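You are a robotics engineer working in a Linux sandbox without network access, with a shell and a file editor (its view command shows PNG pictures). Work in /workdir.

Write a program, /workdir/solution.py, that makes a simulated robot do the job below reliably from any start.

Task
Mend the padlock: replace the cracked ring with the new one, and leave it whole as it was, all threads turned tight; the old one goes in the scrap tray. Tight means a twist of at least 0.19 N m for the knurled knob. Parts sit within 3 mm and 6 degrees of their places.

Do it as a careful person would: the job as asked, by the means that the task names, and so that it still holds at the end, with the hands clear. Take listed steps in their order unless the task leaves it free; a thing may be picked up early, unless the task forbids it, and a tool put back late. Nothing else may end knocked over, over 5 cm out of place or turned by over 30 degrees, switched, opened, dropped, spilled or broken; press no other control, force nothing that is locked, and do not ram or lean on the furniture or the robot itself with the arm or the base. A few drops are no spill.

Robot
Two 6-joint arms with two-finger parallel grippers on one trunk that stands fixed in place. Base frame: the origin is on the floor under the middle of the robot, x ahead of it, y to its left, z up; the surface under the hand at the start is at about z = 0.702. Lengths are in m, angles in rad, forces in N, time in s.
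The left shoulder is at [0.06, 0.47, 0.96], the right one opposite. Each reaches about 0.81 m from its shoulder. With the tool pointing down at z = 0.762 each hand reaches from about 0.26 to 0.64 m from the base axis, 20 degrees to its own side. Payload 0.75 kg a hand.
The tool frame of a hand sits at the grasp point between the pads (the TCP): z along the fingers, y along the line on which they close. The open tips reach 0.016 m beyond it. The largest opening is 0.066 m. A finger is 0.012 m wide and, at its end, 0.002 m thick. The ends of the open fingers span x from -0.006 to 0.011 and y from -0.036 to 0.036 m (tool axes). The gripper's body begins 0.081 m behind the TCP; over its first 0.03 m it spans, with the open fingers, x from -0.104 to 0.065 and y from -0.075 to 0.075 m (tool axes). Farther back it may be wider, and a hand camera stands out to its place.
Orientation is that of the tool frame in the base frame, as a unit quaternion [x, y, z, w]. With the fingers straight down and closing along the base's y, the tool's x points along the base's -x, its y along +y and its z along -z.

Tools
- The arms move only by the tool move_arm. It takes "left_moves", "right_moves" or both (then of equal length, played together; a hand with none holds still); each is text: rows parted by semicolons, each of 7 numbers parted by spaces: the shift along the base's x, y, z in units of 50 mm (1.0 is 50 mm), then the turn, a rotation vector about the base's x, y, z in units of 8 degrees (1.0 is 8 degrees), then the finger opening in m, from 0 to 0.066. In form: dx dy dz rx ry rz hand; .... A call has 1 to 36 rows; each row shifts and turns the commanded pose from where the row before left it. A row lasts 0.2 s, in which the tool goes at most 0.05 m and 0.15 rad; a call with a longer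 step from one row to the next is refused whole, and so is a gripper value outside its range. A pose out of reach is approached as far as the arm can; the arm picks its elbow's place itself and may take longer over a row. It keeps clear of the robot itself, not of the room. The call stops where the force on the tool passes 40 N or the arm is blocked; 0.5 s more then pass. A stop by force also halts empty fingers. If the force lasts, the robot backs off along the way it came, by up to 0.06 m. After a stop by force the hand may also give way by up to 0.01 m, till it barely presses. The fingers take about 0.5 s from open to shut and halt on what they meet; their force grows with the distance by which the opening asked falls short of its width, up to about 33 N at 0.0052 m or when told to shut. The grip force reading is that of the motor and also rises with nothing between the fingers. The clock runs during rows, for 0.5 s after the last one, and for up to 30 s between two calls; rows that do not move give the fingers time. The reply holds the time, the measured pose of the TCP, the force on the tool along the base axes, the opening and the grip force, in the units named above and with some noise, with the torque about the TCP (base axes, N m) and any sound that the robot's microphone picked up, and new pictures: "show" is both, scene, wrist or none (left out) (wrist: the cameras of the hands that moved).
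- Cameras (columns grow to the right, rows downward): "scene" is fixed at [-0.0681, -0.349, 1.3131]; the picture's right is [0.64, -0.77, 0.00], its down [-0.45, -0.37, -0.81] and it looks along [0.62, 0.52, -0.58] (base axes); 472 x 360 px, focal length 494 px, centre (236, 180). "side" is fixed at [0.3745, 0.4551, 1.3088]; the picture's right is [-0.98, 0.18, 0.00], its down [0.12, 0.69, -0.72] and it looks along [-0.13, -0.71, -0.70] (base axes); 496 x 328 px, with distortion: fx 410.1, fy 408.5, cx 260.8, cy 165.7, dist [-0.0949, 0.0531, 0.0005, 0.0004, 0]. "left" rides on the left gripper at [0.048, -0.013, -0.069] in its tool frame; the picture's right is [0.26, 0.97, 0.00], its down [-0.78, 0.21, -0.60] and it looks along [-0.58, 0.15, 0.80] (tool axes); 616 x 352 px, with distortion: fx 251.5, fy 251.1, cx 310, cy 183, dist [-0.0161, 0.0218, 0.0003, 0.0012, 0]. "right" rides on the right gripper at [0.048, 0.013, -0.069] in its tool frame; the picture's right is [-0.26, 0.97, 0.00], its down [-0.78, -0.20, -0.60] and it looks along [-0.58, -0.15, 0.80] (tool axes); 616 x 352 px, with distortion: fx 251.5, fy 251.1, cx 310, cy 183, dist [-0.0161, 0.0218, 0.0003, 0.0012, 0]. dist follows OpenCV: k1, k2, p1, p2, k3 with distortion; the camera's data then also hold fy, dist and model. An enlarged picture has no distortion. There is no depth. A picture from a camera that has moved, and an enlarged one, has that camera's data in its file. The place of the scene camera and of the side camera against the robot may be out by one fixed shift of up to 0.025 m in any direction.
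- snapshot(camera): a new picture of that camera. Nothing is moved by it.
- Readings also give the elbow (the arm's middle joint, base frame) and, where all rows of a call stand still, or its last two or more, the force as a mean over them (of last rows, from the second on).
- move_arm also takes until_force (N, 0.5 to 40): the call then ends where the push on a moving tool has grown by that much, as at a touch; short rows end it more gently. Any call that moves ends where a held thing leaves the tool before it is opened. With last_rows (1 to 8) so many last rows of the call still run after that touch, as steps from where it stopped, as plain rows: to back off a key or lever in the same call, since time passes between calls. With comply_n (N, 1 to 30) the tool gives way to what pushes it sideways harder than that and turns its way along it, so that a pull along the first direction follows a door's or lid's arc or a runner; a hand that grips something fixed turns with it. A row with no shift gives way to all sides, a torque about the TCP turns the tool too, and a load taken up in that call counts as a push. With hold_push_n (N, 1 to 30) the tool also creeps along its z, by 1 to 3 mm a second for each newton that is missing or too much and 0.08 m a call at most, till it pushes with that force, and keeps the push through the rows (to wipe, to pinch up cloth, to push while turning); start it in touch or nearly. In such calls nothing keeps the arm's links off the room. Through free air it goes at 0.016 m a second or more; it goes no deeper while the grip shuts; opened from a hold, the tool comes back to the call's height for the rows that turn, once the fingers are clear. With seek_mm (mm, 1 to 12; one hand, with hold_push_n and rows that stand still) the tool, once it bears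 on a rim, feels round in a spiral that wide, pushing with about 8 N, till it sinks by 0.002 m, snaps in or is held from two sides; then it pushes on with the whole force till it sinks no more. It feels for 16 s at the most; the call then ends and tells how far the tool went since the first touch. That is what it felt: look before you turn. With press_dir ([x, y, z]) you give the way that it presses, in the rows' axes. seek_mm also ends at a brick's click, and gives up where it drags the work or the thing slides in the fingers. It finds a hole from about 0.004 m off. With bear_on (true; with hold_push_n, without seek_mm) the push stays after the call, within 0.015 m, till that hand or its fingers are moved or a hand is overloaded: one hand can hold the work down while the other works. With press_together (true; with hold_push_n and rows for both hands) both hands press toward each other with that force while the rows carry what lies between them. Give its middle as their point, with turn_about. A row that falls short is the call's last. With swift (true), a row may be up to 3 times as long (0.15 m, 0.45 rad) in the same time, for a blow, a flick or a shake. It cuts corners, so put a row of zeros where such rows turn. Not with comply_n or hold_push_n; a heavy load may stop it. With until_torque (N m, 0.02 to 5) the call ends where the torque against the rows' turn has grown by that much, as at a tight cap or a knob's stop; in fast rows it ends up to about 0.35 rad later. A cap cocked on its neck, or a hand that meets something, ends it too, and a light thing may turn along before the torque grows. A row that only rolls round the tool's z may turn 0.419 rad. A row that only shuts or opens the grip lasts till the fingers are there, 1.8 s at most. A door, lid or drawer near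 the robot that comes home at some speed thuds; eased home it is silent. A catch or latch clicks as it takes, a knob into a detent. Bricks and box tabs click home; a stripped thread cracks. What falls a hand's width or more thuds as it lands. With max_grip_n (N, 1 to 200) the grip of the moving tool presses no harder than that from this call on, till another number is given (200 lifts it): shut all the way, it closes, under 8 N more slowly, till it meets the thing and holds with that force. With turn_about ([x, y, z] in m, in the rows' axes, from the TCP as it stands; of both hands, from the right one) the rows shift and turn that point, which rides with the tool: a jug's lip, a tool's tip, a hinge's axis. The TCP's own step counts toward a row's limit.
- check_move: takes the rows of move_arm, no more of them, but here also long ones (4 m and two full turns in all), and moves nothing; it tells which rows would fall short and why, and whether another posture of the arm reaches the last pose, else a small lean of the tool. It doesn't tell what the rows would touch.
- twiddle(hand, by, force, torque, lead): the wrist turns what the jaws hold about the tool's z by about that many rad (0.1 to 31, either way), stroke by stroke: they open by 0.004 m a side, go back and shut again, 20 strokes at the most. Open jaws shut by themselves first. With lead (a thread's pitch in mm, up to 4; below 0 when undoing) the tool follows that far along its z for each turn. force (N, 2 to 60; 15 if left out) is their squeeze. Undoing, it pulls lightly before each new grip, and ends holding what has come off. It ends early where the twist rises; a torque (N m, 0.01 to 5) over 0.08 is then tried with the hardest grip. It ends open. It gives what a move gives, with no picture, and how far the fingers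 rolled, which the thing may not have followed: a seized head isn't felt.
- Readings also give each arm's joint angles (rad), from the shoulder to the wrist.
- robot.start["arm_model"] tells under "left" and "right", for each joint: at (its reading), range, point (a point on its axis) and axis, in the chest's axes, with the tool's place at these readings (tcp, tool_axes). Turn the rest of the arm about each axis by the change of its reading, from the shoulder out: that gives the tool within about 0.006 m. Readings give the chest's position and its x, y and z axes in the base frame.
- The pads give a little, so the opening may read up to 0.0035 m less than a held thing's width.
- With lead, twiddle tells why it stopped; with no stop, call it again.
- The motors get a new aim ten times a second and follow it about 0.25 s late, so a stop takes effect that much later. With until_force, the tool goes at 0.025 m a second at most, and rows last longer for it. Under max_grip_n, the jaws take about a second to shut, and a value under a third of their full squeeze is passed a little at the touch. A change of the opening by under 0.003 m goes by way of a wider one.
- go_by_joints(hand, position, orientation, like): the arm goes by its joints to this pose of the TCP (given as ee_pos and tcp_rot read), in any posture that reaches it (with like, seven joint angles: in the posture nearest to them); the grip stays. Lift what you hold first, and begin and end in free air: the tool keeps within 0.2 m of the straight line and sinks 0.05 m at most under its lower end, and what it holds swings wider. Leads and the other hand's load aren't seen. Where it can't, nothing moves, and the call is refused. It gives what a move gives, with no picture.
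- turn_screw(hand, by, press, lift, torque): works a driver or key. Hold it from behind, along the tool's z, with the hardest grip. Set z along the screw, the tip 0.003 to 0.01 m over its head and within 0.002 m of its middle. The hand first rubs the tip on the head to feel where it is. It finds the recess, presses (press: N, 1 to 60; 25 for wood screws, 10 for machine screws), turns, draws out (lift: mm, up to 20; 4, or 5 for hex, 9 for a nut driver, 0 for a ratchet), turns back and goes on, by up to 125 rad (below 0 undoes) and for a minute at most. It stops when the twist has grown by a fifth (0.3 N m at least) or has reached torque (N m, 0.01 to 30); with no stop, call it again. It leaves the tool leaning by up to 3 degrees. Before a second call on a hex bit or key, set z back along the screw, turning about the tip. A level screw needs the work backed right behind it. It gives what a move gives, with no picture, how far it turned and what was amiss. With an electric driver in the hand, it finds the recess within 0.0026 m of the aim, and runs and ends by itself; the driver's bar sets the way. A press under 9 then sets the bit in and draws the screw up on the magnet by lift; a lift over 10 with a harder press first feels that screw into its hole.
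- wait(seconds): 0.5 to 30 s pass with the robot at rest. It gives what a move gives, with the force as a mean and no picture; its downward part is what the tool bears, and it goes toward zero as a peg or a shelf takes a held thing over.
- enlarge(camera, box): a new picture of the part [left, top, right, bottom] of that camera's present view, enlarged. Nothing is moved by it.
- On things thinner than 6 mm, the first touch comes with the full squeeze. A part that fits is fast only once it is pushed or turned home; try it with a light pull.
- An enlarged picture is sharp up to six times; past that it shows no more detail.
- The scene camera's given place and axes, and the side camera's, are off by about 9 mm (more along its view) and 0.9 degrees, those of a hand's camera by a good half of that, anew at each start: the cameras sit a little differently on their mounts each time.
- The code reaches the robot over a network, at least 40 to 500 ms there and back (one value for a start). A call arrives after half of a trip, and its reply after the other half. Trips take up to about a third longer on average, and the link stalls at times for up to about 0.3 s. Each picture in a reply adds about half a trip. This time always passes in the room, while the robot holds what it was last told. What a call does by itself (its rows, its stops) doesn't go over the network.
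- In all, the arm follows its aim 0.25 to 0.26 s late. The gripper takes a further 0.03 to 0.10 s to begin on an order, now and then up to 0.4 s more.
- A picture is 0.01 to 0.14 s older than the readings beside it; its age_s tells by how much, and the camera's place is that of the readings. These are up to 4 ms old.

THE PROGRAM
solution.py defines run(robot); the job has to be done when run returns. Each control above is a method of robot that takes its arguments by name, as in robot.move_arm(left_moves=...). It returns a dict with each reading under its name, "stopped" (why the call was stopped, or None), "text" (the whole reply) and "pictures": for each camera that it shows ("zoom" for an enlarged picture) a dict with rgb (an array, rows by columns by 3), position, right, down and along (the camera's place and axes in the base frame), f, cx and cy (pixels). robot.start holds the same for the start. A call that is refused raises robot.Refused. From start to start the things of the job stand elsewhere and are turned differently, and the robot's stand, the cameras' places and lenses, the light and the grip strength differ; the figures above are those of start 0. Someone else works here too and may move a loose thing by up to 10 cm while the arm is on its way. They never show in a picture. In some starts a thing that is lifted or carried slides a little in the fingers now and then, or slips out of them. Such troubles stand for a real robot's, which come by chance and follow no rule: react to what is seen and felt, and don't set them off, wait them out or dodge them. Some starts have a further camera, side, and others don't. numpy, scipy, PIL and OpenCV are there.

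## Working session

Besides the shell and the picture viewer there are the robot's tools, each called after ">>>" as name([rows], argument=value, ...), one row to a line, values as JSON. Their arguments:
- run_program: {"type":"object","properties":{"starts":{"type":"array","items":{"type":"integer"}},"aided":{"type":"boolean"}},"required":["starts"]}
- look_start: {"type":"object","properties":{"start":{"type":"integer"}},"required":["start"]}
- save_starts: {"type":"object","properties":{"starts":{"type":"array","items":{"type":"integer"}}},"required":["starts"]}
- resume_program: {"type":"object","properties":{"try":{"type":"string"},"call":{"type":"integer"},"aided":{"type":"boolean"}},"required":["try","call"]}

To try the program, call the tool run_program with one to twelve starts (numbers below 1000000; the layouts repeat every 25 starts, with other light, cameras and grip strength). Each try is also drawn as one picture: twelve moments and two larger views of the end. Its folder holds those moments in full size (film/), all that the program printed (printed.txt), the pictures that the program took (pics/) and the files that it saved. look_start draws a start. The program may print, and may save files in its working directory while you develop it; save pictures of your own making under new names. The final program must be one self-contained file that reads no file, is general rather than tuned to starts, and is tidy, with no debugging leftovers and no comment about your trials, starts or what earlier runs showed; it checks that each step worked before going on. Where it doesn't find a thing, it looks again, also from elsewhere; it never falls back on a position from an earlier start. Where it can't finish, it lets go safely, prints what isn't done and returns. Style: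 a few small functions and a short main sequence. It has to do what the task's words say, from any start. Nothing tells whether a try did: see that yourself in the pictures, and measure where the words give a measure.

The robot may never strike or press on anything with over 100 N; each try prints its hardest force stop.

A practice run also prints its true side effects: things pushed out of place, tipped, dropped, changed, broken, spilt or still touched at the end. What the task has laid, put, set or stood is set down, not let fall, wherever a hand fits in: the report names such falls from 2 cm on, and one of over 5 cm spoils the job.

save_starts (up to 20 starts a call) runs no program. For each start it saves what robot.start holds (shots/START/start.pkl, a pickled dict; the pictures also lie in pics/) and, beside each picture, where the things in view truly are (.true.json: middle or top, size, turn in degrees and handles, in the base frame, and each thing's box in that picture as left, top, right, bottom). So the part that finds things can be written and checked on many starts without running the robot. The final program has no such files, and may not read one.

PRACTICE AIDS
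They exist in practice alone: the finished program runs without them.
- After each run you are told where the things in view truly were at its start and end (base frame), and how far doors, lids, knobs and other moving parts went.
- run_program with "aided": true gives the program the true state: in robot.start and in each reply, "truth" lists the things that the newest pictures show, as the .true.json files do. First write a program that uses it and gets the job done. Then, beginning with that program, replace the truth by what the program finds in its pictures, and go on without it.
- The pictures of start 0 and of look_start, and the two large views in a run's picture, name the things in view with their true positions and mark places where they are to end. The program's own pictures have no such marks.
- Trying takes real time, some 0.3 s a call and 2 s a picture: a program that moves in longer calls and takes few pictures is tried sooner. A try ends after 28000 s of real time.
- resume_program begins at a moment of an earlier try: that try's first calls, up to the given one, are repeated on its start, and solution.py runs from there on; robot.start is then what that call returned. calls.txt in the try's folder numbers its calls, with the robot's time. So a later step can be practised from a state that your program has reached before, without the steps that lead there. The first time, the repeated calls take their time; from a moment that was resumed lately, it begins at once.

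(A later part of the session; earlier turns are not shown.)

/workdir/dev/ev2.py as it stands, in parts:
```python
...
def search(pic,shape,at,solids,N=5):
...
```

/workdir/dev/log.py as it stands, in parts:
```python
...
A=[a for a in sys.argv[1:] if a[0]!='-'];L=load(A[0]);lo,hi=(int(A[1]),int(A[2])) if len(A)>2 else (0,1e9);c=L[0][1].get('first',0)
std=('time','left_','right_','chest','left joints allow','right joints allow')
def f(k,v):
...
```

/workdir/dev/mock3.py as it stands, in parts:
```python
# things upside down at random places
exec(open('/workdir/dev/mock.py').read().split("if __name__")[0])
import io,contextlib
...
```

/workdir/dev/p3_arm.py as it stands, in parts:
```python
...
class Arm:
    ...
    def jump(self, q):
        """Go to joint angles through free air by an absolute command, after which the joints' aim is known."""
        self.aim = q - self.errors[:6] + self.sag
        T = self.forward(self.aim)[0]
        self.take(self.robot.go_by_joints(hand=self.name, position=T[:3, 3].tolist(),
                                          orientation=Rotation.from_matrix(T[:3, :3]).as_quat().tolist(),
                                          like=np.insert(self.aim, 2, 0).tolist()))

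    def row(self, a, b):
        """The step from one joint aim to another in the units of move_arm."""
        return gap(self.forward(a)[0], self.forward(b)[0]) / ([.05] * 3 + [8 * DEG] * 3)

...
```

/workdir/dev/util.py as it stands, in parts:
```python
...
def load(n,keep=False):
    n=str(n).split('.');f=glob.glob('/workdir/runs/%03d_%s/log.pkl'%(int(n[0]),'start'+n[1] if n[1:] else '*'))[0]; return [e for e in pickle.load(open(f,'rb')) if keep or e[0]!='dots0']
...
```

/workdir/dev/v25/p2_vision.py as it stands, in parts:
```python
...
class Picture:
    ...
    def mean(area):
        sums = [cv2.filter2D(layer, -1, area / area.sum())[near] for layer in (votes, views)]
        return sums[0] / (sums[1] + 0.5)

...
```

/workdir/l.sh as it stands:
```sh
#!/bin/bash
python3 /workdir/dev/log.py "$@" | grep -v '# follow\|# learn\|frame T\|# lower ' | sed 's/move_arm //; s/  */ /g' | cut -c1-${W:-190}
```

>>> run_program(starts=[100,101,102,103,104,105,106,107,108,109,110,111], aided=false)

```text
start 100: the program ran to its end; ended at 868 s after 494 calls; force stops 0; side effects: none; picture: runs/027_start100/film.png
truly, at the start (base frame, m): letter ring middle [0.425, -0.05, 0.73], turned -90.0 degrees; letter ring middle [0.425, -0.05, 0.742], turned -90.0 degrees; letter ring middle [0.425, -0.05, 0.754], turned -90.0 degrees; new ring middle [0.365, -0.038, 0.718], turned 169.0 degrees; end plate middle [0.444, -0.05, 0.777], turned -90.0 degrees; knurled knob middle [0.425, -0.05, 0.792], turned -90.0 degrees; cracked ring middle [0.425, -0.05, 0.766], turned -90.0 degrees; scrap top [0.408, 0.053, 0.716], turned -151.0 degrees; scrap tray middle [0.408, 0.053, 0.723], turned -151.0 degrees; padlock frame middle [0.444, -0.05, 0.751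], turned -90.0 degrees; mending board middle [0.425, -0.05, 0.711], turned -90.0 degrees; steel tray middle [0.61, 0.425, 0.716], turned -88.0 degrees; striped rag middle [0.82, 0.07, 0.956], its own corners [[0.787, 0.252, 0.942], [0.748, -0.056, 0.942], [0.916, -0.043, 0.942], [0.934, 0.144, 0.942]], 60% lying open
truly, at the end (base frame, m): letter ring middle [0.425, -0.05, 0.73], turned -91.0 degrees; letter ring middle [0.425, -0.05, 0.742], turned -91.0 degrees; letter ring middle [0.425, -0.05, 0.754], turned -91.0 degrees; new ring middle [0.425, -0.05, 0.766], turned -91.0 degrees; end plate middle [0.444, -0.05, 0.777], turned -91.0 degrees; knurled knob middle [0.424, -0.05, 0.792], turned -133.0 degrees; cracked ring middle [0.407, 0.052, 0.722], turned -137.0 degrees; scrap top [0.408, 0.053, 0.716], turned -151.0 degrees; spanner middle [0.34, 0.65, 0.706], turned -10.0 degrees; steel tray middle [0.61, 0.425, 0.716], turned -88.0 degrees
Trouble: stopped in row 17 (right hand): the held thing left the tool; the commanded pose is now the measured one
Trouble: the end plate is not seen clearly
Trouble: stopped in row 16 (right hand): the held thing left the tool; the commanded pose is now the measured one
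The padlock is mended.

start 101: the program ran to its end; ended at 974 s after 579 calls; force stops 0; side effects: none; picture: runs/027_start101/film.png
truly, at the start (base frame, m): letter ring middle [0.425, 0.0, 0.73], turned -90.0 degrees; letter ring middle [0.425, 0.0, 0.742], turned -90.0 degrees; letter ring middle [0.425, 0.0, 0.754], turned -90.0 degrees; new ring middle [0.36, -0.062, 0.718], turned 83.0 degrees; end plate middle [0.444, 0.0, 0.777], turned -90.0 degrees; knurled knob middle [0.425, 0.0, 0.792], turned -90.0 degrees; cracked ring middle [0.425, 0.0, 0.766], turned -90.0 degrees; scrap top [0.32, 0.063, 0.713], turned 97.0 degrees; scrap tray middle [0.318, 0.063, 0.72], turned 97.0 degrees; padlock frame middle [0.444, 0.0, 0.751], turned -90.0 degrees; mending board middle [0.425, 0.0, 0.711], turned -90.0 degrees
truly, at the end (base frame, m): letter ring middle [0.423, -0.001, 0.73], turned -93.0 degrees; letter ring middle [0.423, -0.001, 0.742], turned -93.0 degrees; letter ring middle [0.423, -0.001, 0.754], turned -93.0 degrees; new ring middle [0.423, -0.001, 0.766], turned -96.0 degrees; end plate middle [0.442, -0.002, 0.777], turned -92.0 degrees; knurled knob middle [0.423, -0.001, 0.792], turned -169.0 degrees; cracked ring middle [0.316, 0.063, 0.718], turned -154.0 degrees; scrap top [0.317, 0.063, 0.713], turned 95.0 degrees; spanner middle [0.34, 0.7, 0.706], turned -10.0 degrees; steel tray middle [0.61, 0.475, 0.716], turned -88.0 degrees
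Trouble: the new ring does not go over the spindle
Trouble: the knob is not where it should be
Trouble: stopped in row 8 (right hand): the held thing left the tool; the commanded pose is now the measured one
The padlock is mended.

start 102: the program ran to its end; ended at 642 s after 390 calls; force stops 0; side effects: none; picture: runs/027_start102/film.png
truly, at the start (base frame, m): letter ring middle [0.425, 0.15, 0.73], turned -90.0 degrees; letter ring middle [0.425, 0.15, 0.742], turned -90.0 degrees; letter ring middle [0.425, 0.15, 0.754], turned -90.0 degrees; new ring middle [0.419, 0.221, 0.718], turned -9.0 degrees; end plate middle [0.444, 0.15, 0.777], turned -90.0 degrees; knurled knob middle [0.425, 0.15, 0.792], turned -90.0 degrees; cracked ring middle [0.425, 0.15, 0.766], turned -90.0 degrees; scrap top [0.341, 0.132, 0.716], turned -176.0 degrees; scrap tray middle [0.341, 0.132, 0.723], turned -176.0 degrees; padlock frame middle [0.444, 0.15, 0.751], turned -90.0 degrees; mending board middle [0.425, 0.15, 0.711], turned -90.0 degrees; striped rag middle [0.82, 0.27, 0.956], its own corners [[0.787, 0.452, 0.942], [0.748, 0.144, 0.942], [0.916, 0.157, 0.942], [0.934, 0.344, 0.942]], 60% lying open; steel tray middle [0.61, 0.625, 0.716], turned -88.0 degrees
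truly, at the end (base frame, m): letter ring middle [0.424, 0.151, 0.73], turned -91.0 degrees; letter ring middle [0.424, 0.151, 0.742], turned -91.0 degrees; letter ring middle [0.424, 0.151, 0.754], turned -91.0 degrees; new ring middle [0.424, 0.151, 0.766], turned -91.0 degrees; end plate middle [0.442, 0.15, 0.777], turned -92.0 degrees; knurled knob middle [0.424, 0.151, 0.792], turned 171.0 degrees; cracked ring middle [0.342, 0.131, 0.722], turned -88.0 degrees; scrap top [0.34, 0.133, 0.716], turned -176.0 degrees; padlock frame middle [0.443, 0.151, 0.751], turned -91.0 degrees; scrap tray middle [0.34, 0.133, 0.723], turned -176.0 degrees; mending board middle [0.424, 0.151, 0.711], turned -90.0 degrees
The padlock is mended.

start 103: the program ran to its end; ended at 560 s after 361 calls; force stops 0; side effects: none; picture: runs/027_start103/film.png
truly, at the start (base frame, m): letter ring middle [0.425, 0.1, 0.73], turned -90.0 degrees; letter ring middle [0.425, 0.1, 0.742], turned -90.0 degrees; letter ring middle [0.425, 0.1, 0.754], turned -90.0 degrees; new ring middle [0.494, 0.215, 0.718], turned 10.0 degrees; end plate middle [0.444, 0.1, 0.777], turned -90.0 degrees; knurled knob middle [0.425, 0.1, 0.792], turned -90.0 degrees; cracked ring middle [0.425, 0.1, 0.766], turned -90.0 degrees; scrap top [0.425, -0.015, 0.716], turned -90.0 degrees; scrap tray middle [0.425, -0.015, 0.723], turned -90.0 degrees; padlock frame middle [0.444, 0.1, 0.751], turned -90.0 degrees; mending board middle [0.425, 0.1, 0.711], turned -90.0 degrees
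truly, at the end (base frame, m): letter ring middle [0.425, 0.1, 0.73], turned -91.0 degrees; letter ring middle [0.425, 0.1, 0.742], turned -91.0 degrees; letter ring middle [0.425, 0.1, 0.754], turned -91.0 degrees; new ring middle [0.425, 0.1, 0.766], turned -91.0 degrees; end plate middle [0.444, 0.099, 0.777], turned -91.0 degrees; knurled knob middle [0.424, 0.1, 0.792], turned 130.0 degrees; cracked ring middle [0.424, -0.014, 0.722], turned 48.0 degrees; scrap top [0.425, -0.015, 0.716], turned -90.0 degrees
The padlock is mended.

start 104: the program ran to its end; ended at 608 s after 384 calls; force stops 0; side effects: none; picture: runs/027_start104/film.png
truly, at the start (base frame, m): letter ring middle [0.475, 0.1, 0.73], turned -90.0 degrees; letter ring middle [0.475, 0.1, 0.742], turned -90.0 degrees; letter ring middle [0.475, 0.1, 0.754], turned -90.0 degrees; new ring middle [0.531, 0.239, 0.718], turned 159.0 degrees; end plate middle [0.494, 0.1, 0.777], turned -90.0 degrees; knurled knob middle [0.475, 0.1, 0.792], turned -90.0 degrees; cracked ring middle [0.475, 0.1, 0.766], turned -90.0 degrees; scrap top [0.381, 0.09, 0.715], turned -53.0 degrees; scrap tray middle [0.38, 0.09, 0.722], turned -53.0 degrees; padlock frame middle [0.494, 0.1, 0.751], turned -90.0 degrees; mending board middle [0.475, 0.1, 0.711], turned -90.0 degrees
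truly, at the end (base frame, m): letter ring middle [0.473, 0.102, 0.73], turned -91.0 degrees; letter ring middle [0.473, 0.102, 0.742], turned -91.0 degrees; letter ring middle [0.473, 0.102, 0.754], turned -91.0 degrees; new ring middle [0.473, 0.102, 0.766], turned -91.0 degrees; end plate middle [0.492, 0.101, 0.777], turned -91.0 degrees; knurled knob middle [0.473, 0.102, 0.792], turned 111.0 degrees; cracked ring middle [0.376, 0.09, 0.72], turned -102.0 degrees; scrap top [0.378, 0.091, 0.714], turned -53.0 degrees
Trouble: the fingers did not meet the end plate squarely
The padlock is mended.

start 105: the program ran to its end; ended at 726 s after 419 calls; force stops 0; side effects: none; picture: runs/027_start105/film.png
truly, at the start (base frame, m): letter ring middle [0.425, 0.15, 0.73], turned -90.0 degrees; letter ring middle [0.425, 0.15, 0.742], turned -90.0 degrees; letter ring middle [0.425, 0.15, 0.754], turned -90.0 degrees; new ring middle [0.385, 0.298, 0.718], turned 3.0 degrees; end plate middle [0.444, 0.15, 0.777], turned -90.0 degrees; knurled knob middle [0.425, 0.15, 0.792], turned -90.0 degrees; cracked ring middle [0.425, 0.15, 0.766], turned -90.0 degrees; scrap top [0.425, 0.035, 0.716], turned -90.0 degrees; scrap tray middle [0.425, 0.035, 0.723], turned -90.0 degrees; padlock frame middle [0.444, 0.15, 0.751], turned -90.0 degrees; mending board middle [0.425, 0.15, 0.711], turned -90.0 degrees; steel tray middle [0.61, 0.625, 0.716], turned -88.0 degrees; striped rag middle [0.82, 0.27, 0.956], its own corners [[0.787, 0.452, 0.942], [0.748, 0.144, 0.942], [0.916, 0.157, 0.942], [0.934, 0.344, 0.942]], 60% lying open
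truly, at the end (base frame, m): letter ring middle [0.422, 0.152, 0.73], turned -91.0 degrees; letter ring middle [0.422, 0.152, 0.742], turned -91.0 degrees; letter ring middle [0.422, 0.152, 0.754], turned -91.0 degrees; new ring middle [0.422, 0.152, 0.766], turned -91.0 degrees; end plate middle [0.44, 0.152, 0.777], turned -92.0 degrees; knurled knob middle [0.422, 0.153, 0.792], turned 97.0 degrees; cracked ring middle [0.424, 0.036, 0.722], turned 162.0 degrees; scrap top [0.423, 0.037, 0.716], turned -90.0 degrees; padlock frame middle [0.441, 0.152, 0.751], turned -91.0 degrees; mending board middle [0.422, 0.152, 0.711], turned -90.0 degrees
The padlock is mended.

start 106: the program ran to its end; ended at 643 s after 390 calls; force stops 0; side effects: none; picture: runs/027_start106/film.png
truly, at the start (base frame, m): letter ring middle [0.525, 0.1, 0.73], turned -90.0 degrees; letter ring middle [0.525, 0.1, 0.742], turned -90.0 degrees; letter ring middle [0.525, 0.1, 0.754], turned -90.0 degrees; new ring middle [0.427, 0.325, 0.708], turned -7.0 degrees; end plate middle [0.544, 0.1, 0.777], turned -90.0 degrees; knurled knob middle [0.525, 0.1, 0.792], turned -90.0 degrees; cracked ring middle [0.525, 0.1, 0.766], turned -90.0 degrees; scrap top [0.47, 0.18, 0.716], turned 90.0 degrees; scrap tray middle [0.47, 0.18, 0.723], turned 90.0 degrees; padlock frame middle [0.544, 0.1, 0.751], turned -90.0 degrees; mending board middle [0.525, 0.1, 0.711], turned -90.0 degrees
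truly, at the end (base frame, m): letter ring middle [0.526, 0.1, 0.73], turned -91.0 degrees; letter ring middle [0.526, 0.1, 0.742], turned -91.0 degrees; letter ring middle [0.526, 0.1, 0.754], turned -91.0 degrees; new ring middle [0.526, 0.1, 0.766], turned -91.0 degrees; end plate middle [0.545, 0.099, 0.777], turned -92.0 degrees; knurled knob middle [0.526, 0.1, 0.792], turned -127.0 degrees; cracked ring middle [0.471, 0.179, 0.722], turned -86.0 degrees; scrap top [0.471, 0.179, 0.716], turned 90.0 degrees; scrap tray middle [0.471, 0.179, 0.723], turned 90.0 degrees
The padlock is mended.

start 107: the program ran to its end; ended at 560 s after 360 calls; force stops 0; side effects: none; picture: runs/027_start107/film.png
truly, at the start (base frame, m): letter ring middle [0.425, 0.15, 0.73], turned -90.0 degrees; letter ring middle [0.425, 0.15, 0.742], turned -90.0 degrees; letter ring middle [0.425, 0.15, 0.754], turned -90.0 degrees; new ring middle [0.302, 0.099, 0.708], turned 142.0 degrees; end plate middle [0.444, 0.15, 0.777], turned -90.0 degrees; knurled knob middle [0.425, 0.15, 0.792], turned -90.0 degrees; cracked ring middle [0.425, 0.15, 0.766], turned -90.0 degrees; scrap top [0.425, 0.035, 0.716], turned -90.0 degrees; scrap tray middle [0.425, 0.035, 0.723], turned -90.0 degrees; padlock frame middle [0.444, 0.15, 0.751], turned -90.0 degrees; mending board middle [0.425, 0.15, 0.711], turned -90.0 degrees
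truly, at the end (base frame, m): letter ring middle [0.423, 0.151, 0.73], turned -91.0 degrees; letter ring middle [0.423, 0.151, 0.742], turned -91.0 degrees; letter ring middle [0.424, 0.151, 0.754], turned -91.0 degrees; new ring middle [0.424, 0.151, 0.766], turned -94.0 degrees; end plate middle [0.442, 0.151, 0.777], turned -91.0 degrees; knurled knob middle [0.424, 0.151, 0.792], turned 123.0 degrees; cracked ring middle [0.423, 0.035, 0.722], turned -89.0 degrees; scrap top [0.423, 0.035, 0.716], turned -90.0 degrees; padlock frame middle [0.443, 0.151, 0.751], turned -91.0 degrees; mending board middle [0.424, 0.151, 0.711], turned -90.0 degrees
The padlock is mended.

start 108: the program ran to its end; ended at 716 s after 491 calls; force stops 0; side effects: none; picture: runs/027_start108/film.png
truly, at the start (base frame, m): letter ring middle [0.475, -0.05, 0.73], turned -90.0 degrees; letter ring middle [0.475, -0.05, 0.742], turned -90.0 degrees; letter ring middle [0.475, -0.05, 0.754], turned -90.0 degrees; new ring middle [0.409, 0.083, 0.718], turned 92.0 degrees; end plate middle [0.494, -0.05, 0.777], turned -90.0 degrees; knurled knob middle [0.475, -0.05, 0.792], turned -90.0 degrees; cracked ring middle [0.475, -0.05, 0.766], turned -90.0 degrees; scrap top [0.496, -0.147, 0.716], turned -54.0 degrees; scrap tray middle [0.496, -0.147, 0.723], turned -54.0 degrees; large screwdriver middle [0.841, -0.185, 0.955], turned 96.0 degrees; padlock frame middle [0.494, -0.05, 0.751], turned -90.0 degrees; mending board middle [0.475, -0.05, 0.711], turned -90.0 degrees
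truly, at the end (base frame, m): letter ring middle [0.473, -0.051, 0.73], turned -91.0 degrees; letter ring middle [0.473, -0.051, 0.742], turned -91.0 degrees; letter ring middle [0.473, -0.051, 0.754], turned -91.0 degrees; new ring middle [0.473, -0.051, 0.766], turned -91.0 degrees; end plate middle [0.492, -0.051, 0.777], turned -93.0 degrees; knurled knob middle [0.473, -0.051, 0.792], turned 73.0 degrees; cracked ring middle [0.494, -0.146, 0.722], turned -12.0 degrees; scrap top [0.495, -0.147, 0.716], turned -53.0 degrees; spanner middle [0.39, 0.65, 0.706], turned -10.0 degrees
Trouble: something is in the way of the hand
The padlock is mended.

start 109: the program ran to its end; ended at 664 s after 428 calls; force stops 0; side effects: none; picture: runs/027_start109/film.png
truly, at the start (base frame, m): letter ring middle [0.475, 0.1, 0.73], turned -90.0 degrees; letter ring middle [0.475, 0.1, 0.742], turned -90.0 degrees; letter ring middle [0.475, 0.1, 0.754], turned -90.0 degrees; new ring middle [0.521, 0.183, 0.718], turned 106.0 degrees; end plate middle [0.494, 0.1, 0.777], turned -90.0 degrees; knurled knob middle [0.475, 0.1, 0.792], turned -90.0 degrees; cracked ring middle [0.475, 0.1, 0.766], turned -90.0 degrees; scrap top [0.475, -0.015, 0.716], turned -90.0 degrees; scrap tray middle [0.475, -0.015, 0.723], turned -90.0 degrees; padlock frame middle [0.494, 0.1, 0.751], turned -90.0 degrees; mending board middle [0.475, 0.1, 0.711], turned -90.0 degrees
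truly, at the end (base frame, m): letter ring middle [0.472, 0.101, 0.73], turned -91.0 degrees; letter ring middle [0.472, 0.102, 0.742], turned -91.0 degrees; letter ring middle [0.472, 0.102, 0.754], turned -91.0 degrees; new ring middle [0.472, 0.102, 0.766], turned -89.0 degrees; end plate middle [0.491, 0.101, 0.777], turned -92.0 degrees; knurled knob middle [0.472, 0.102, 0.792], turned -45.0 degrees; cracked ring middle [0.471, -0.014, 0.722], turned 47.0 degrees; scrap top [0.473, -0.014, 0.716], turned -90.0 degrees
Trouble: the knob does not go over the spindle
The padlock is mended.

start 110: the program ran to its end; ended at 725 s after 410 calls; force stops 0; side effects: none; picture: runs/027_start110/film.png
truly, at the start (base frame, m): letter ring middle [0.425, 0.1, 0.73], turned -90.0 degrees; letter ring middle [0.425, 0.1, 0.742], turned -90.0 degrees; letter ring middle [0.425, 0.1, 0.754], turned -90.0 degrees; new ring middle [0.361, 0.065, 0.718], turned -16.0 degrees; end plate middle [0.444, 0.1, 0.777], turned -90.0 degrees; knurled knob middle [0.425, 0.1, 0.792], turned -90.0 degrees; cracked ring middle [0.425, 0.1, 0.766], turned -90.0 degrees; scrap top [0.333, 0.249, 0.715], turned -144.0 degrees; scrap tray middle [0.332, 0.249, 0.722], turned -144.0 degrees; padlock frame middle [0.444, 0.1, 0.751], turned -90.0 degrees; mending board middle [0.425, 0.1, 0.711], turned -90.0 degrees; steel tray middle [0.61, 0.575, 0.716], turned -88.0 degrees
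truly, at the end (base frame, m): letter ring middle [0.426, 0.101, 0.73], turned -91.0 degrees; letter ring middle [0.426, 0.101, 0.742], turned -91.0 degrees; letter ring middle [0.426, 0.101, 0.754], turned -91.0 degrees; new ring middle [0.426, 0.101, 0.766], turned -89.0 degrees; end plate middle [0.445, 0.1, 0.777], turned -92.0 degrees; knurled knob middle [0.425, 0.101, 0.792], turned -156.0 degrees; cracked ring middle [0.33, 0.25, 0.72], turned -44.0 degrees; scrap top [0.332, 0.251, 0.715], turned -143.0 degrees; scrap tray middle [0.331, 0.251, 0.722], turned -143.0 degrees
Trouble: the end plate does not go over the spindle
The padlock is mended.

start 111: the program ran to its end; ended at 671 s after 472 calls; force stops 0; side effects: none; picture: runs/027_start111/film.png
truly, at the start (base frame, m): letter ring middle [0.475, 0.05, 0.73], turned -90.0 degrees; letter ring middle [0.475, 0.05, 0.742], turned -90.0 degrees; letter ring middle [0.475, 0.05, 0.754], turned -90.0 degrees; new ring middle [0.574, 0.009, 0.713], turned 26.0 degrees; end plate middle [0.494, 0.05, 0.777], turned -90.0 degrees; knurled knob middle [0.475, 0.05, 0.792], turned -90.0 degrees; cracked ring middle [0.475, 0.05, 0.766], turned -90.0 degrees; scrap top [0.466, 0.183, 0.716], turned -167.0 degrees; scrap tray middle [0.466, 0.183, 0.723], turned -167.0 degrees; padlock frame middle [0.494, 0.05, 0.751], turned -90.0 degrees; mending board middle [0.475, 0.05, 0.711], turned -90.0 degrees
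truly, at the end (base frame, m): letter ring middle [0.473, 0.053, 0.73], turned -91.0 degrees; letter ring middle [0.473, 0.053, 0.742], turned -91.0 degrees; letter ring middle [0.473, 0.053, 0.754], turned -91.0 degrees; new ring middle [0.473, 0.053, 0.766], turned -95.0 degrees; end plate middle [0.492, 0.052, 0.777], turned -92.0 degrees; knurled knob middle [0.473, 0.053, 0.792], turned 127.0 degrees; cracked ring middle [0.465, 0.183, 0.722], turned 34.0 degrees; scrap top [0.461, 0.184, 0.716], turned -169.0 degrees; scrap tray middle [0.461, 0.184, 0.723], turned -169.0 degrees
Trouble: the fingers did not meet the knob squarely
The padlock is mended.
```

```bash
cd /workdir && export OMP_NUM_THREADS=1 OPENBLAS_NUM_THREADS=1; ls runs/027_start100; for s in 100 101 102 103 104 105 106 107 108 109 110 111; do W=400 ./l.sh 027.$s -m > /tmp/l$s.txt; echo -n "$s "; grep twists /tmp/l$s.txt | tail -1 | python3 -c "
import sys,re
s=sys.stdin.read();t=eval(re.search(r'twists=(\[.*?\])',s)[1]);print(len(t),t[-14:],s[s.index('step'):].strip())"; done
```

```text
calls.txt
film
film.png
log.pkl
pics
printed.txt
solution.py
100 10 [0.12, 0.08, 0.17, 0.16, 0.2, 0.22, 0.27, 0.26, 0.29, 0.3] step=[-0.1 0.2 0. ][ 0.2 0. -19.8]
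101 19 [0.08, 0.08, 0.08, 0.12, 0.17, 0.16, 0.2, 0.21, 0.26, 0.24, 0.33, 0.23, 0.35, 0.36] step=[-0.7 0.6 -0.2][ -0.4 0.1 -57.3]
102 26 [0.12, 0.15, 0.1, 0.12, 0.18, 0.17, 0.2, 0.21, 0.14, 0.21, 0.25, 0.27, 0.33, 0.34] step=[ 0.6 -0.2 -0.1][ -2.2 -0.5 -101.8]
103 44 [0.13, 0.11, 0.13, 0.11, 0.1, 0.17, 0.24, 0.11, 0.17, 0.24, 0.29, 0.25, 0.34, 0.4] step=[ 0.6 -0.4 0.6][ 0.8 -0.9 154.7]
104 25 [0.08, 0.13, 0.13, 0.15, 0.2, 0.17, 0.19, 0.22, 0.18, 0.23, 0.23, 0.25, 0.31, 0.3] step=[ 0.3 0.3 -0.1][ -0.5 -0.5 -101.3]
105 33 [0.2, 0.22, 0.24, 0.17, 0.21, 0.19, 0.14, 0.14, 0.16, 0.22, 0.27, 0.25, 0.33, 0.32] step=[ 0. -0.1 -0.2][ -1. 1. -146.6]
106 27 [0.06, 0.13, 0.14, 0.07, 0.11, 0.17, 0.19, 0.19, 0.16, 0.23, 0.23, 0.29, 0.3, 0.34] step=[ 0.8 -0.6 -0.6][ -0.2 -0.7 -103.3]
107 18 [0.15, 0.13, 0.14, 0.14, 0.1, 0.17, 0.2, 0.2, 0.2, 0.23, 0.26, 0.24, 0.31, 0.29] step=[-0.3 -0.1 -0. ][ 0.3 0.2 -46.3]
108 60 [0.23, 0.26, 0.07, 0.08, 0.15, 0.16, 0.2, 0.23, 0.26, 0.29, 0.33, 0.27, 0.35, 0.37] step=[-0.8 1.6 -0.3][-0
109 40 [0.2, 0.25, 0.21, 0.2, 0.16, 0.08, 0.13, 0.09, 0.21, 0.23, 0.28, 0.27, 0.32, 0.35] step=[0.1 0.3 0.1][ 0.2 0.1 -108.7]
110 20 [0.09, 0.15, 0.14, 0.16, 0.21, 0.19, 0.19, 0.16, 0.23, 0.25, 0.3, 0.26, 0.32, 0.32] step=[ 0.7 0.2 -0.5][ 0.4 -0.5 -95. ]
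111 16 [0.06, 0.07, 0.06, 0.06, 0.06, 0.19, 0.2, 0.19, 0.23, 0.26, 0.23, 0.25, 0.32, 0.35] step=[-0.2 -0.1 -0.5][ 0.3 0. -90.9]
```

View /workdir/runs/027_start101/film.png

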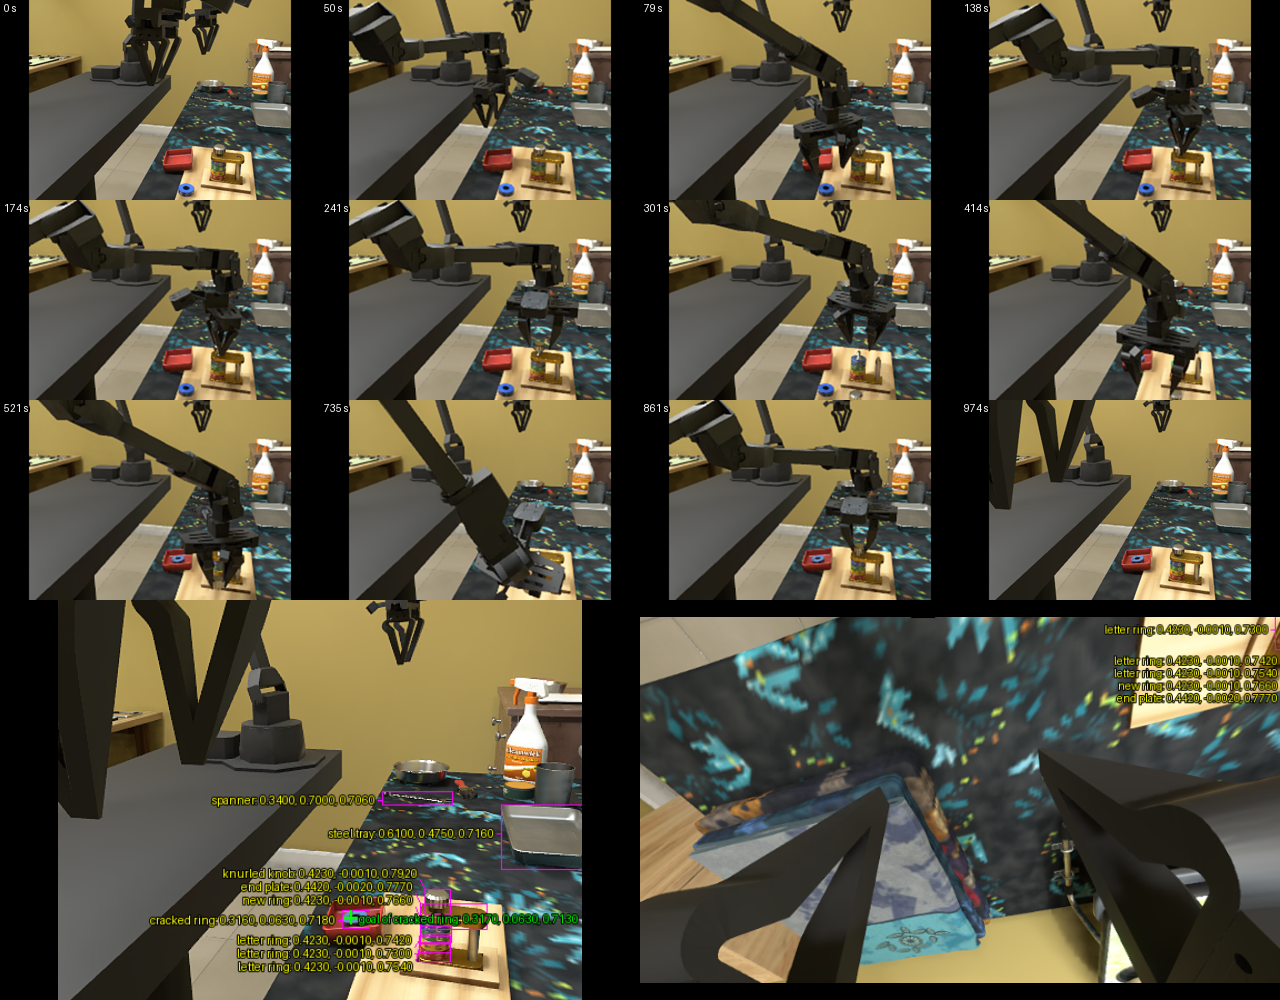

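```bash
cd /workdir && export OMP_NUM_THREADS=1 OPENBLAS_NUM_THREADS=1; cat > dev/tw.py <<'E'
import sys;sys.path.insert(0,'/workdir/dev')
from util import *
import re,collections
std=('time','left_','right_','chest','left joints allow','right joints allow')
for f in sorted(glob.glob('/workdir/runs/%s_*/log.pkl'%sys.argv[1])):
    L=[e for e in pickle.load(open(f,'rb')) if e[0] not in('dots','dots0')]
    T=[k['twists'] for n,k,r in L if n=='note' and r['text']=='twists'];lo=[round(-k['twist'],2) for n,k,r in L if n=='note' and r['text']=='loosen']
    X=collections.Counter(re.sub(r'[\d.]+','#',l)[:70] for n,k,r in L if n in('move_arm','go_by_joints') for l in r['text'].split('\n') if not l.startswith(std))
    free=np.concatenate(T[:-1]) if len(T)>1 else [0]
    print(f.split('/')[-2],'free %.3f+-%.3f'%(np.median(free),np.std(free)),'last4 %.3f'%np.mean(T[-1][-4:]) if T else '',[float(x) for x in lo],dict(X) or '')
E
python3 dev/tw.py 027
```

```text
027_start100 free 0.060+-0.020 last4 0.280 [0.04, 0.01, 0.05, 0.06, 0.02, 0.06, 0.02, 0.03] {'stopped in row # (right hand): the held thing left the tool; the comma': 2, 'stopped in row # (right hand): the torque grew by the amount asked; th': 1}
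027_start101 free 0.060+-0.018 last4 0.318 [0.04, 0.04, 0.05, 0.05, 0.03, 0.05, 0.06, 0.05] {'stopped in row # (right hand): the held thing left the tool; the comma': 1, 'stopped in row # (right hand): the torque grew by the amount asked; th': 1}
027_start102 free 0.070+-0.022 last4 0.298 [0.09, 0.06, 0.05, 0.04, 0.07, 0.07, 0.08, 0.05] 
027_start103 free 0.000+-0.000 last4 0.320 [0.04, -0.0, 0.01, 0.06, 0.07, 0.05, 0.05, 0.08] {'stopped in row # (left hand): the torque grew by the amount asked; the': 1}
027_start104 free 0.060+-0.021 last4 0.273 [0.06, 0.06, 0.07, 0.06, 0.05, 0.07, 0.04, 0.06] 
027_start105 free 0.080+-0.019 last4 0.293 [0.05, 0.03, 0.07, 0.05, 0.08, 0.09, 0.02, 0.1] 
027_start106 free 0.060+-0.016 last4 0.290 [0.04, 0.07, 0.07, 0.05, 0.08, 0.03, 0.06, 0.03] 
027_start107 free 0.060+-0.020 last4 0.275 [0.09, 0.05, 0.08, 0.02, 0.02, 0.1, 0.07, 0.03] {'stopped in row # (left hand): the torque grew by the amount asked; the': 1}
027_start108 free 0.050+-0.024 last4 0.330 [0.04, 0.08, 0.05, 0.03, 0.03, 0.04, 0.05, 0.09] {'stopped in row # (right hand): the torque grew by the amount asked; th': 2}
027_start109 free 0.000+-0.000 last4 0.305 [0.04, 0.06, 0.1, 0.08, 0.07, 0.04, 0.07, 0.06] 
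027_start110 free 0.070+-0.026 last4 0.300 [0.03, 0.06, 0.11, 0.08, 0.11, 0.03, 0.08, 0.07] {'stopped in row # (left hand): the torque grew by the amount asked; the': 1}
027_start111 free 0.070+-0.016 last4 0.287 [0.07, 0.02, 0.09, 0.05, 0.07, 0.05, 0.07, 0.08] 
```

```bash
cd /workdir; for s in 101 109 110; do echo == $s; grep -v ' F \[' /tmp/l$s.txt | grep -B14 -m1 'does not go' | cut -c1-150; done;  for s in 104 108 111; do echo == $s; cat /tmp/l$s.txt | grep -B8 -m1 'TROU' | cut -c1-150; done
```

```text
== 101
200 # letters score=0.9553 flip=0 turn=0 seen=0.2871
200 # held step=[ 0.7 -0.2 0.6][ -1. -0.7 -167.4]
203 # inspect thing=new ring step=[-0. 0.1 -0.1][ 0.6 -0.2 -0.3] share=0.9028 T=[-0.8 0.3 99.8] yaw -0.2 tilt 0.6
203 # letters score=0.859 flip=0 turn=0 seen=0.2908
203 # held step=[ 0.7 -0.2 0.7][ -1.3 0.1 -167.1]
203 # settle miss=[ 0.9 -0.2 -10.3][-0.5 -0.3 -0.1]
204 # settle miss=[-1.2 -1.9 0. ][-0.4 -0.2 -0.1]
205 # settle miss=[-0.9 -0.3 -0. ][ 0.2 -0.4 0.2]
206 # settle miss=[-1.2 -0.7 -3.7][ 0.2 -0.5 -0.1]
207 # settle miss=[-0.3 0. 0. ][ 0.9 -1. -0.2]
214 # lowered miss=[ -1.1 -1. -11.4][ 1.5 -1.5 0.1]
219 # lowered miss=[ -3.2 -3.6 -13.6][ 0.7 -1.3 -0. ]
222 # lowered miss=[ -2. -2.4 -12.5][ 0.9 -1.8 0. ]
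225 # lowered miss=[ -2.1 -1.3 -11.3][ 0.8 -2.3 -0.2]
228 # TROUBLE why=the new ring does not go over the spindle
== 109
242 # settle miss=[-0.6 -0.3 -0. ][-0.4 0. -0.3]
243 # closed miss=[-0.1 -0.6 -1.1][-0.5 -0.1 -0.3] opening=0.026
244 # lifted pull=2.7
245 # inspect thing=knob step=[0.2 0.4 0.7][ 0.1 -0.3 0. ] share=0.6144 T=[-8.1 78.9 48.5] yaw -89.8 tilt 0.3
245 # held step=[-0.3 0.2 0.4][-0.4 -0.4 0.3]
247 # inspect thing=knob step=[ 0.1 0. -0. ][0.3 0.1 0.2] share=0.6074 T=[ 0.6 0.8 106.3] yaw 107.5 tilt 0.4
247 # held step=[-0.3 0.1 0.5][-0. -0.3 -0.2]
247 # settle miss=[ 0.7 -2.4 -11.8][ 0.4 -0.3 1.8]
248 # settle miss=[-2. 0.7 -0. ][0.5 0.4 0. ]
249 # settle miss=[ 0.2 0.5 -0. ][ 0.3 -0.2 -0. ]
251 # lowered miss=[-0.5 0.9 -2.5][ 0.4 -0.2 -0. ]
253 # lowered miss=[-1.5 1.9 -2.5][ 0.4 -0.1 -0.1]
255 # lowered miss=[-1.2 2.2 -2.3][-0. -0.4 0.2]
257 # lowered miss=[-1.1 1.6 -2.1][-0.3 -0.8 0.2]
260 # TROUBLE why=the knob does not go over the spindle
== 110
208 # inspect thing=end plate step=[ 2.1 0.9 -2.6][ 0.4 -1.2 -0.7] share=0.7839 T=[21.3 2.4 97.6] yaw -0.6 tilt 1.5
208 # held step=[-1.3 0.9 2.7][ 0.1 -0.5 0.4]
208 # settle miss=[ -2.5 -3.1 -10.2][-0.2 1.5 0.2]
209 # settle miss=[-0.7 -0.6 -2.6][-0.2 0.3 0. ]
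210 # settle miss=[-2.1 0.3 -0. ][0.1 0.6 0. ]
211 # settle miss=[ 0.5 -0.1 -2.6][-0.1 -0.1 -0.1]
212 # settle miss=[-1.5 2.2 -0. ][ 0.6 0.5 -0.2]
213 # settle miss=[ 0.1 0.9 -0. ][ 0.3 0.1 -0.2]
214 # settle miss=[-0.2 -1.1 -0. ][-0.3 0.1 0. ]
215 # settle miss=[-0.5 0.7 -0. ][ 0.1 0.2 -0.1]
219 # lowered miss=[ -0.8 0.9 -16.2][-0.1 0.1 0. ]
221 # lowered miss=[ -2.4 1.5 -15.5][ 0.3 0.1 -0.1]
224 # lowered miss=[ -1.6 0.7 -14.4][ 0.3 -0.9 -0. ]
228 # lowered miss=[-2.8 -0.5 -6. ][ 1.2 -2. -0.1]
231 # TROUBLE why=the end plate does not go over the spindle
== 104
125 258.2 l [0.4954, 0.0977, 0.7877] F [2.6, -2.3, -0.9] M [-0.03, 0.0, 0.08] g 0.0494 0.1 j3 0.88 j6 0.76 
125 # settle miss=[ 0.2 -0.6 1.2][-0.5 0.1 0.1]
126 259.4 l [0.4951, 0.0983, 0.7885] F [0.1, -0.3, -0.9] M [-0.07, -0.02, -0.02] g 0.0494 0.2 j3 0.88 j6 0.76 
126 # settle miss=[ 0.5 -1.2 0. ][-0.6 -0.1 0.1]
127 260.5 l [0.4963, 0.097, 0.7901] F [0.4, -0.2, 0.0] M [0.01, 0.02, -0.02] g 0.0494 0.0 j3 0.87 j6 0.76 
127 # settle miss=[-0.7 0.1 -0. ][-0.3 0.2 0.1]
128 262.1 l [0.497, 0.0959, 0.7917] F [-0.52, 0.62, -0.25] M [0.04, 0.05, -0.01] g 0.0356 32.6 j3 0.87 j6 0.76 
128 # closed miss=[-1.4 1.2 -2.8][-0.1 0.3 0.1] opening=0.0356
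128 # TROUBLE why=the fingers did not meet the end plate squarely
== 108
355 # settle miss=[1.1 2.3 6.1][-1.1 1.4 -0.1]
356 561.4 r [0.4726, -0.0515, 0.7946] F [4.7, 5.4, -1.8] M [-0.05, 0.01, -0.03] g 0.0409 0.0 j3 0.76 j6 -2.57 
356 # settle miss=[1.9 1.1 5.7][-1.8 1.6 -0. ]
357 562.4 r [0.4734, -0.0522, 0.7941] F [4.8, 4.7, -1.5] M [-0.01, 0.03, 0.03] g 0.0409 0.0 j3 0.78 j6 -2.57 
357 # settle miss=[1.1 1.9 6.2][-2. 2.2 -0.1]
358 563.4 r [0.4733, -0.0521, 0.7932] F [4.6, 4.4, -0.5] M [-0.02, 0.02, 0.04] g 0.0409 0.1 j3 0.80 j6 -2.57 
358 # settle miss=[1.2 1.8 7.1][-2.3 2.5 -0.1]
359 564.5 r [0.4732, -0.052, 0.7943] F [4.9, 4.8, -1.7] M [-0.03, 0.02, 0.01] g 0.0409 0.0 j3 0.82 j6 -2.57 
359 # TROUBLE why=something is in the way of the hand
== 111
379 563.3 l [0.4784, 0.0484, 0.804] F [-1.1, 0.9, 0.1] M [0.01, 0.02, -0.05] g 0.0414 0.1 j3 0.51 j6 2.53 
379 # settle miss=[-1.3 1.8 -3. ][-0.6 -0.3 0.1]
380 564.3 l [0.478, 0.049, 0.8017] F [-3.5, 3.4, 0.6] M [-0.01, -0.01, 0.01] g 0.0414 0.1 j3 0.47 j6 2.53 
380 # settle miss=[-0.9 1.1 -0. ][-1.1 -0.8 0.1]
381 565.3 l [0.4783, 0.0493, 0.8022] F [-1.7, 2.7, 0.0] M [-0.07, 0.03, 0.01] g 0.0414 0.0 j3 0.47 j6 2.53 
381 # settle miss=[-1.2 0.8 -0. ][-1.2 -0.7 0.1]
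382 566.7 l [0.4787, 0.0476, 0.8103] F [-3.96, 3.77, 0.48] M [0.0, -0.15, 0.01] g 0.0258 33.2 j3 0.44 j6 2.53 
382 # closed miss=[-1.5 2.5 -9.3][-0.9 -0.7 0.1] opening=0.0258
382 # TROUBLE why=the fingers did not meet the knob squarely
```

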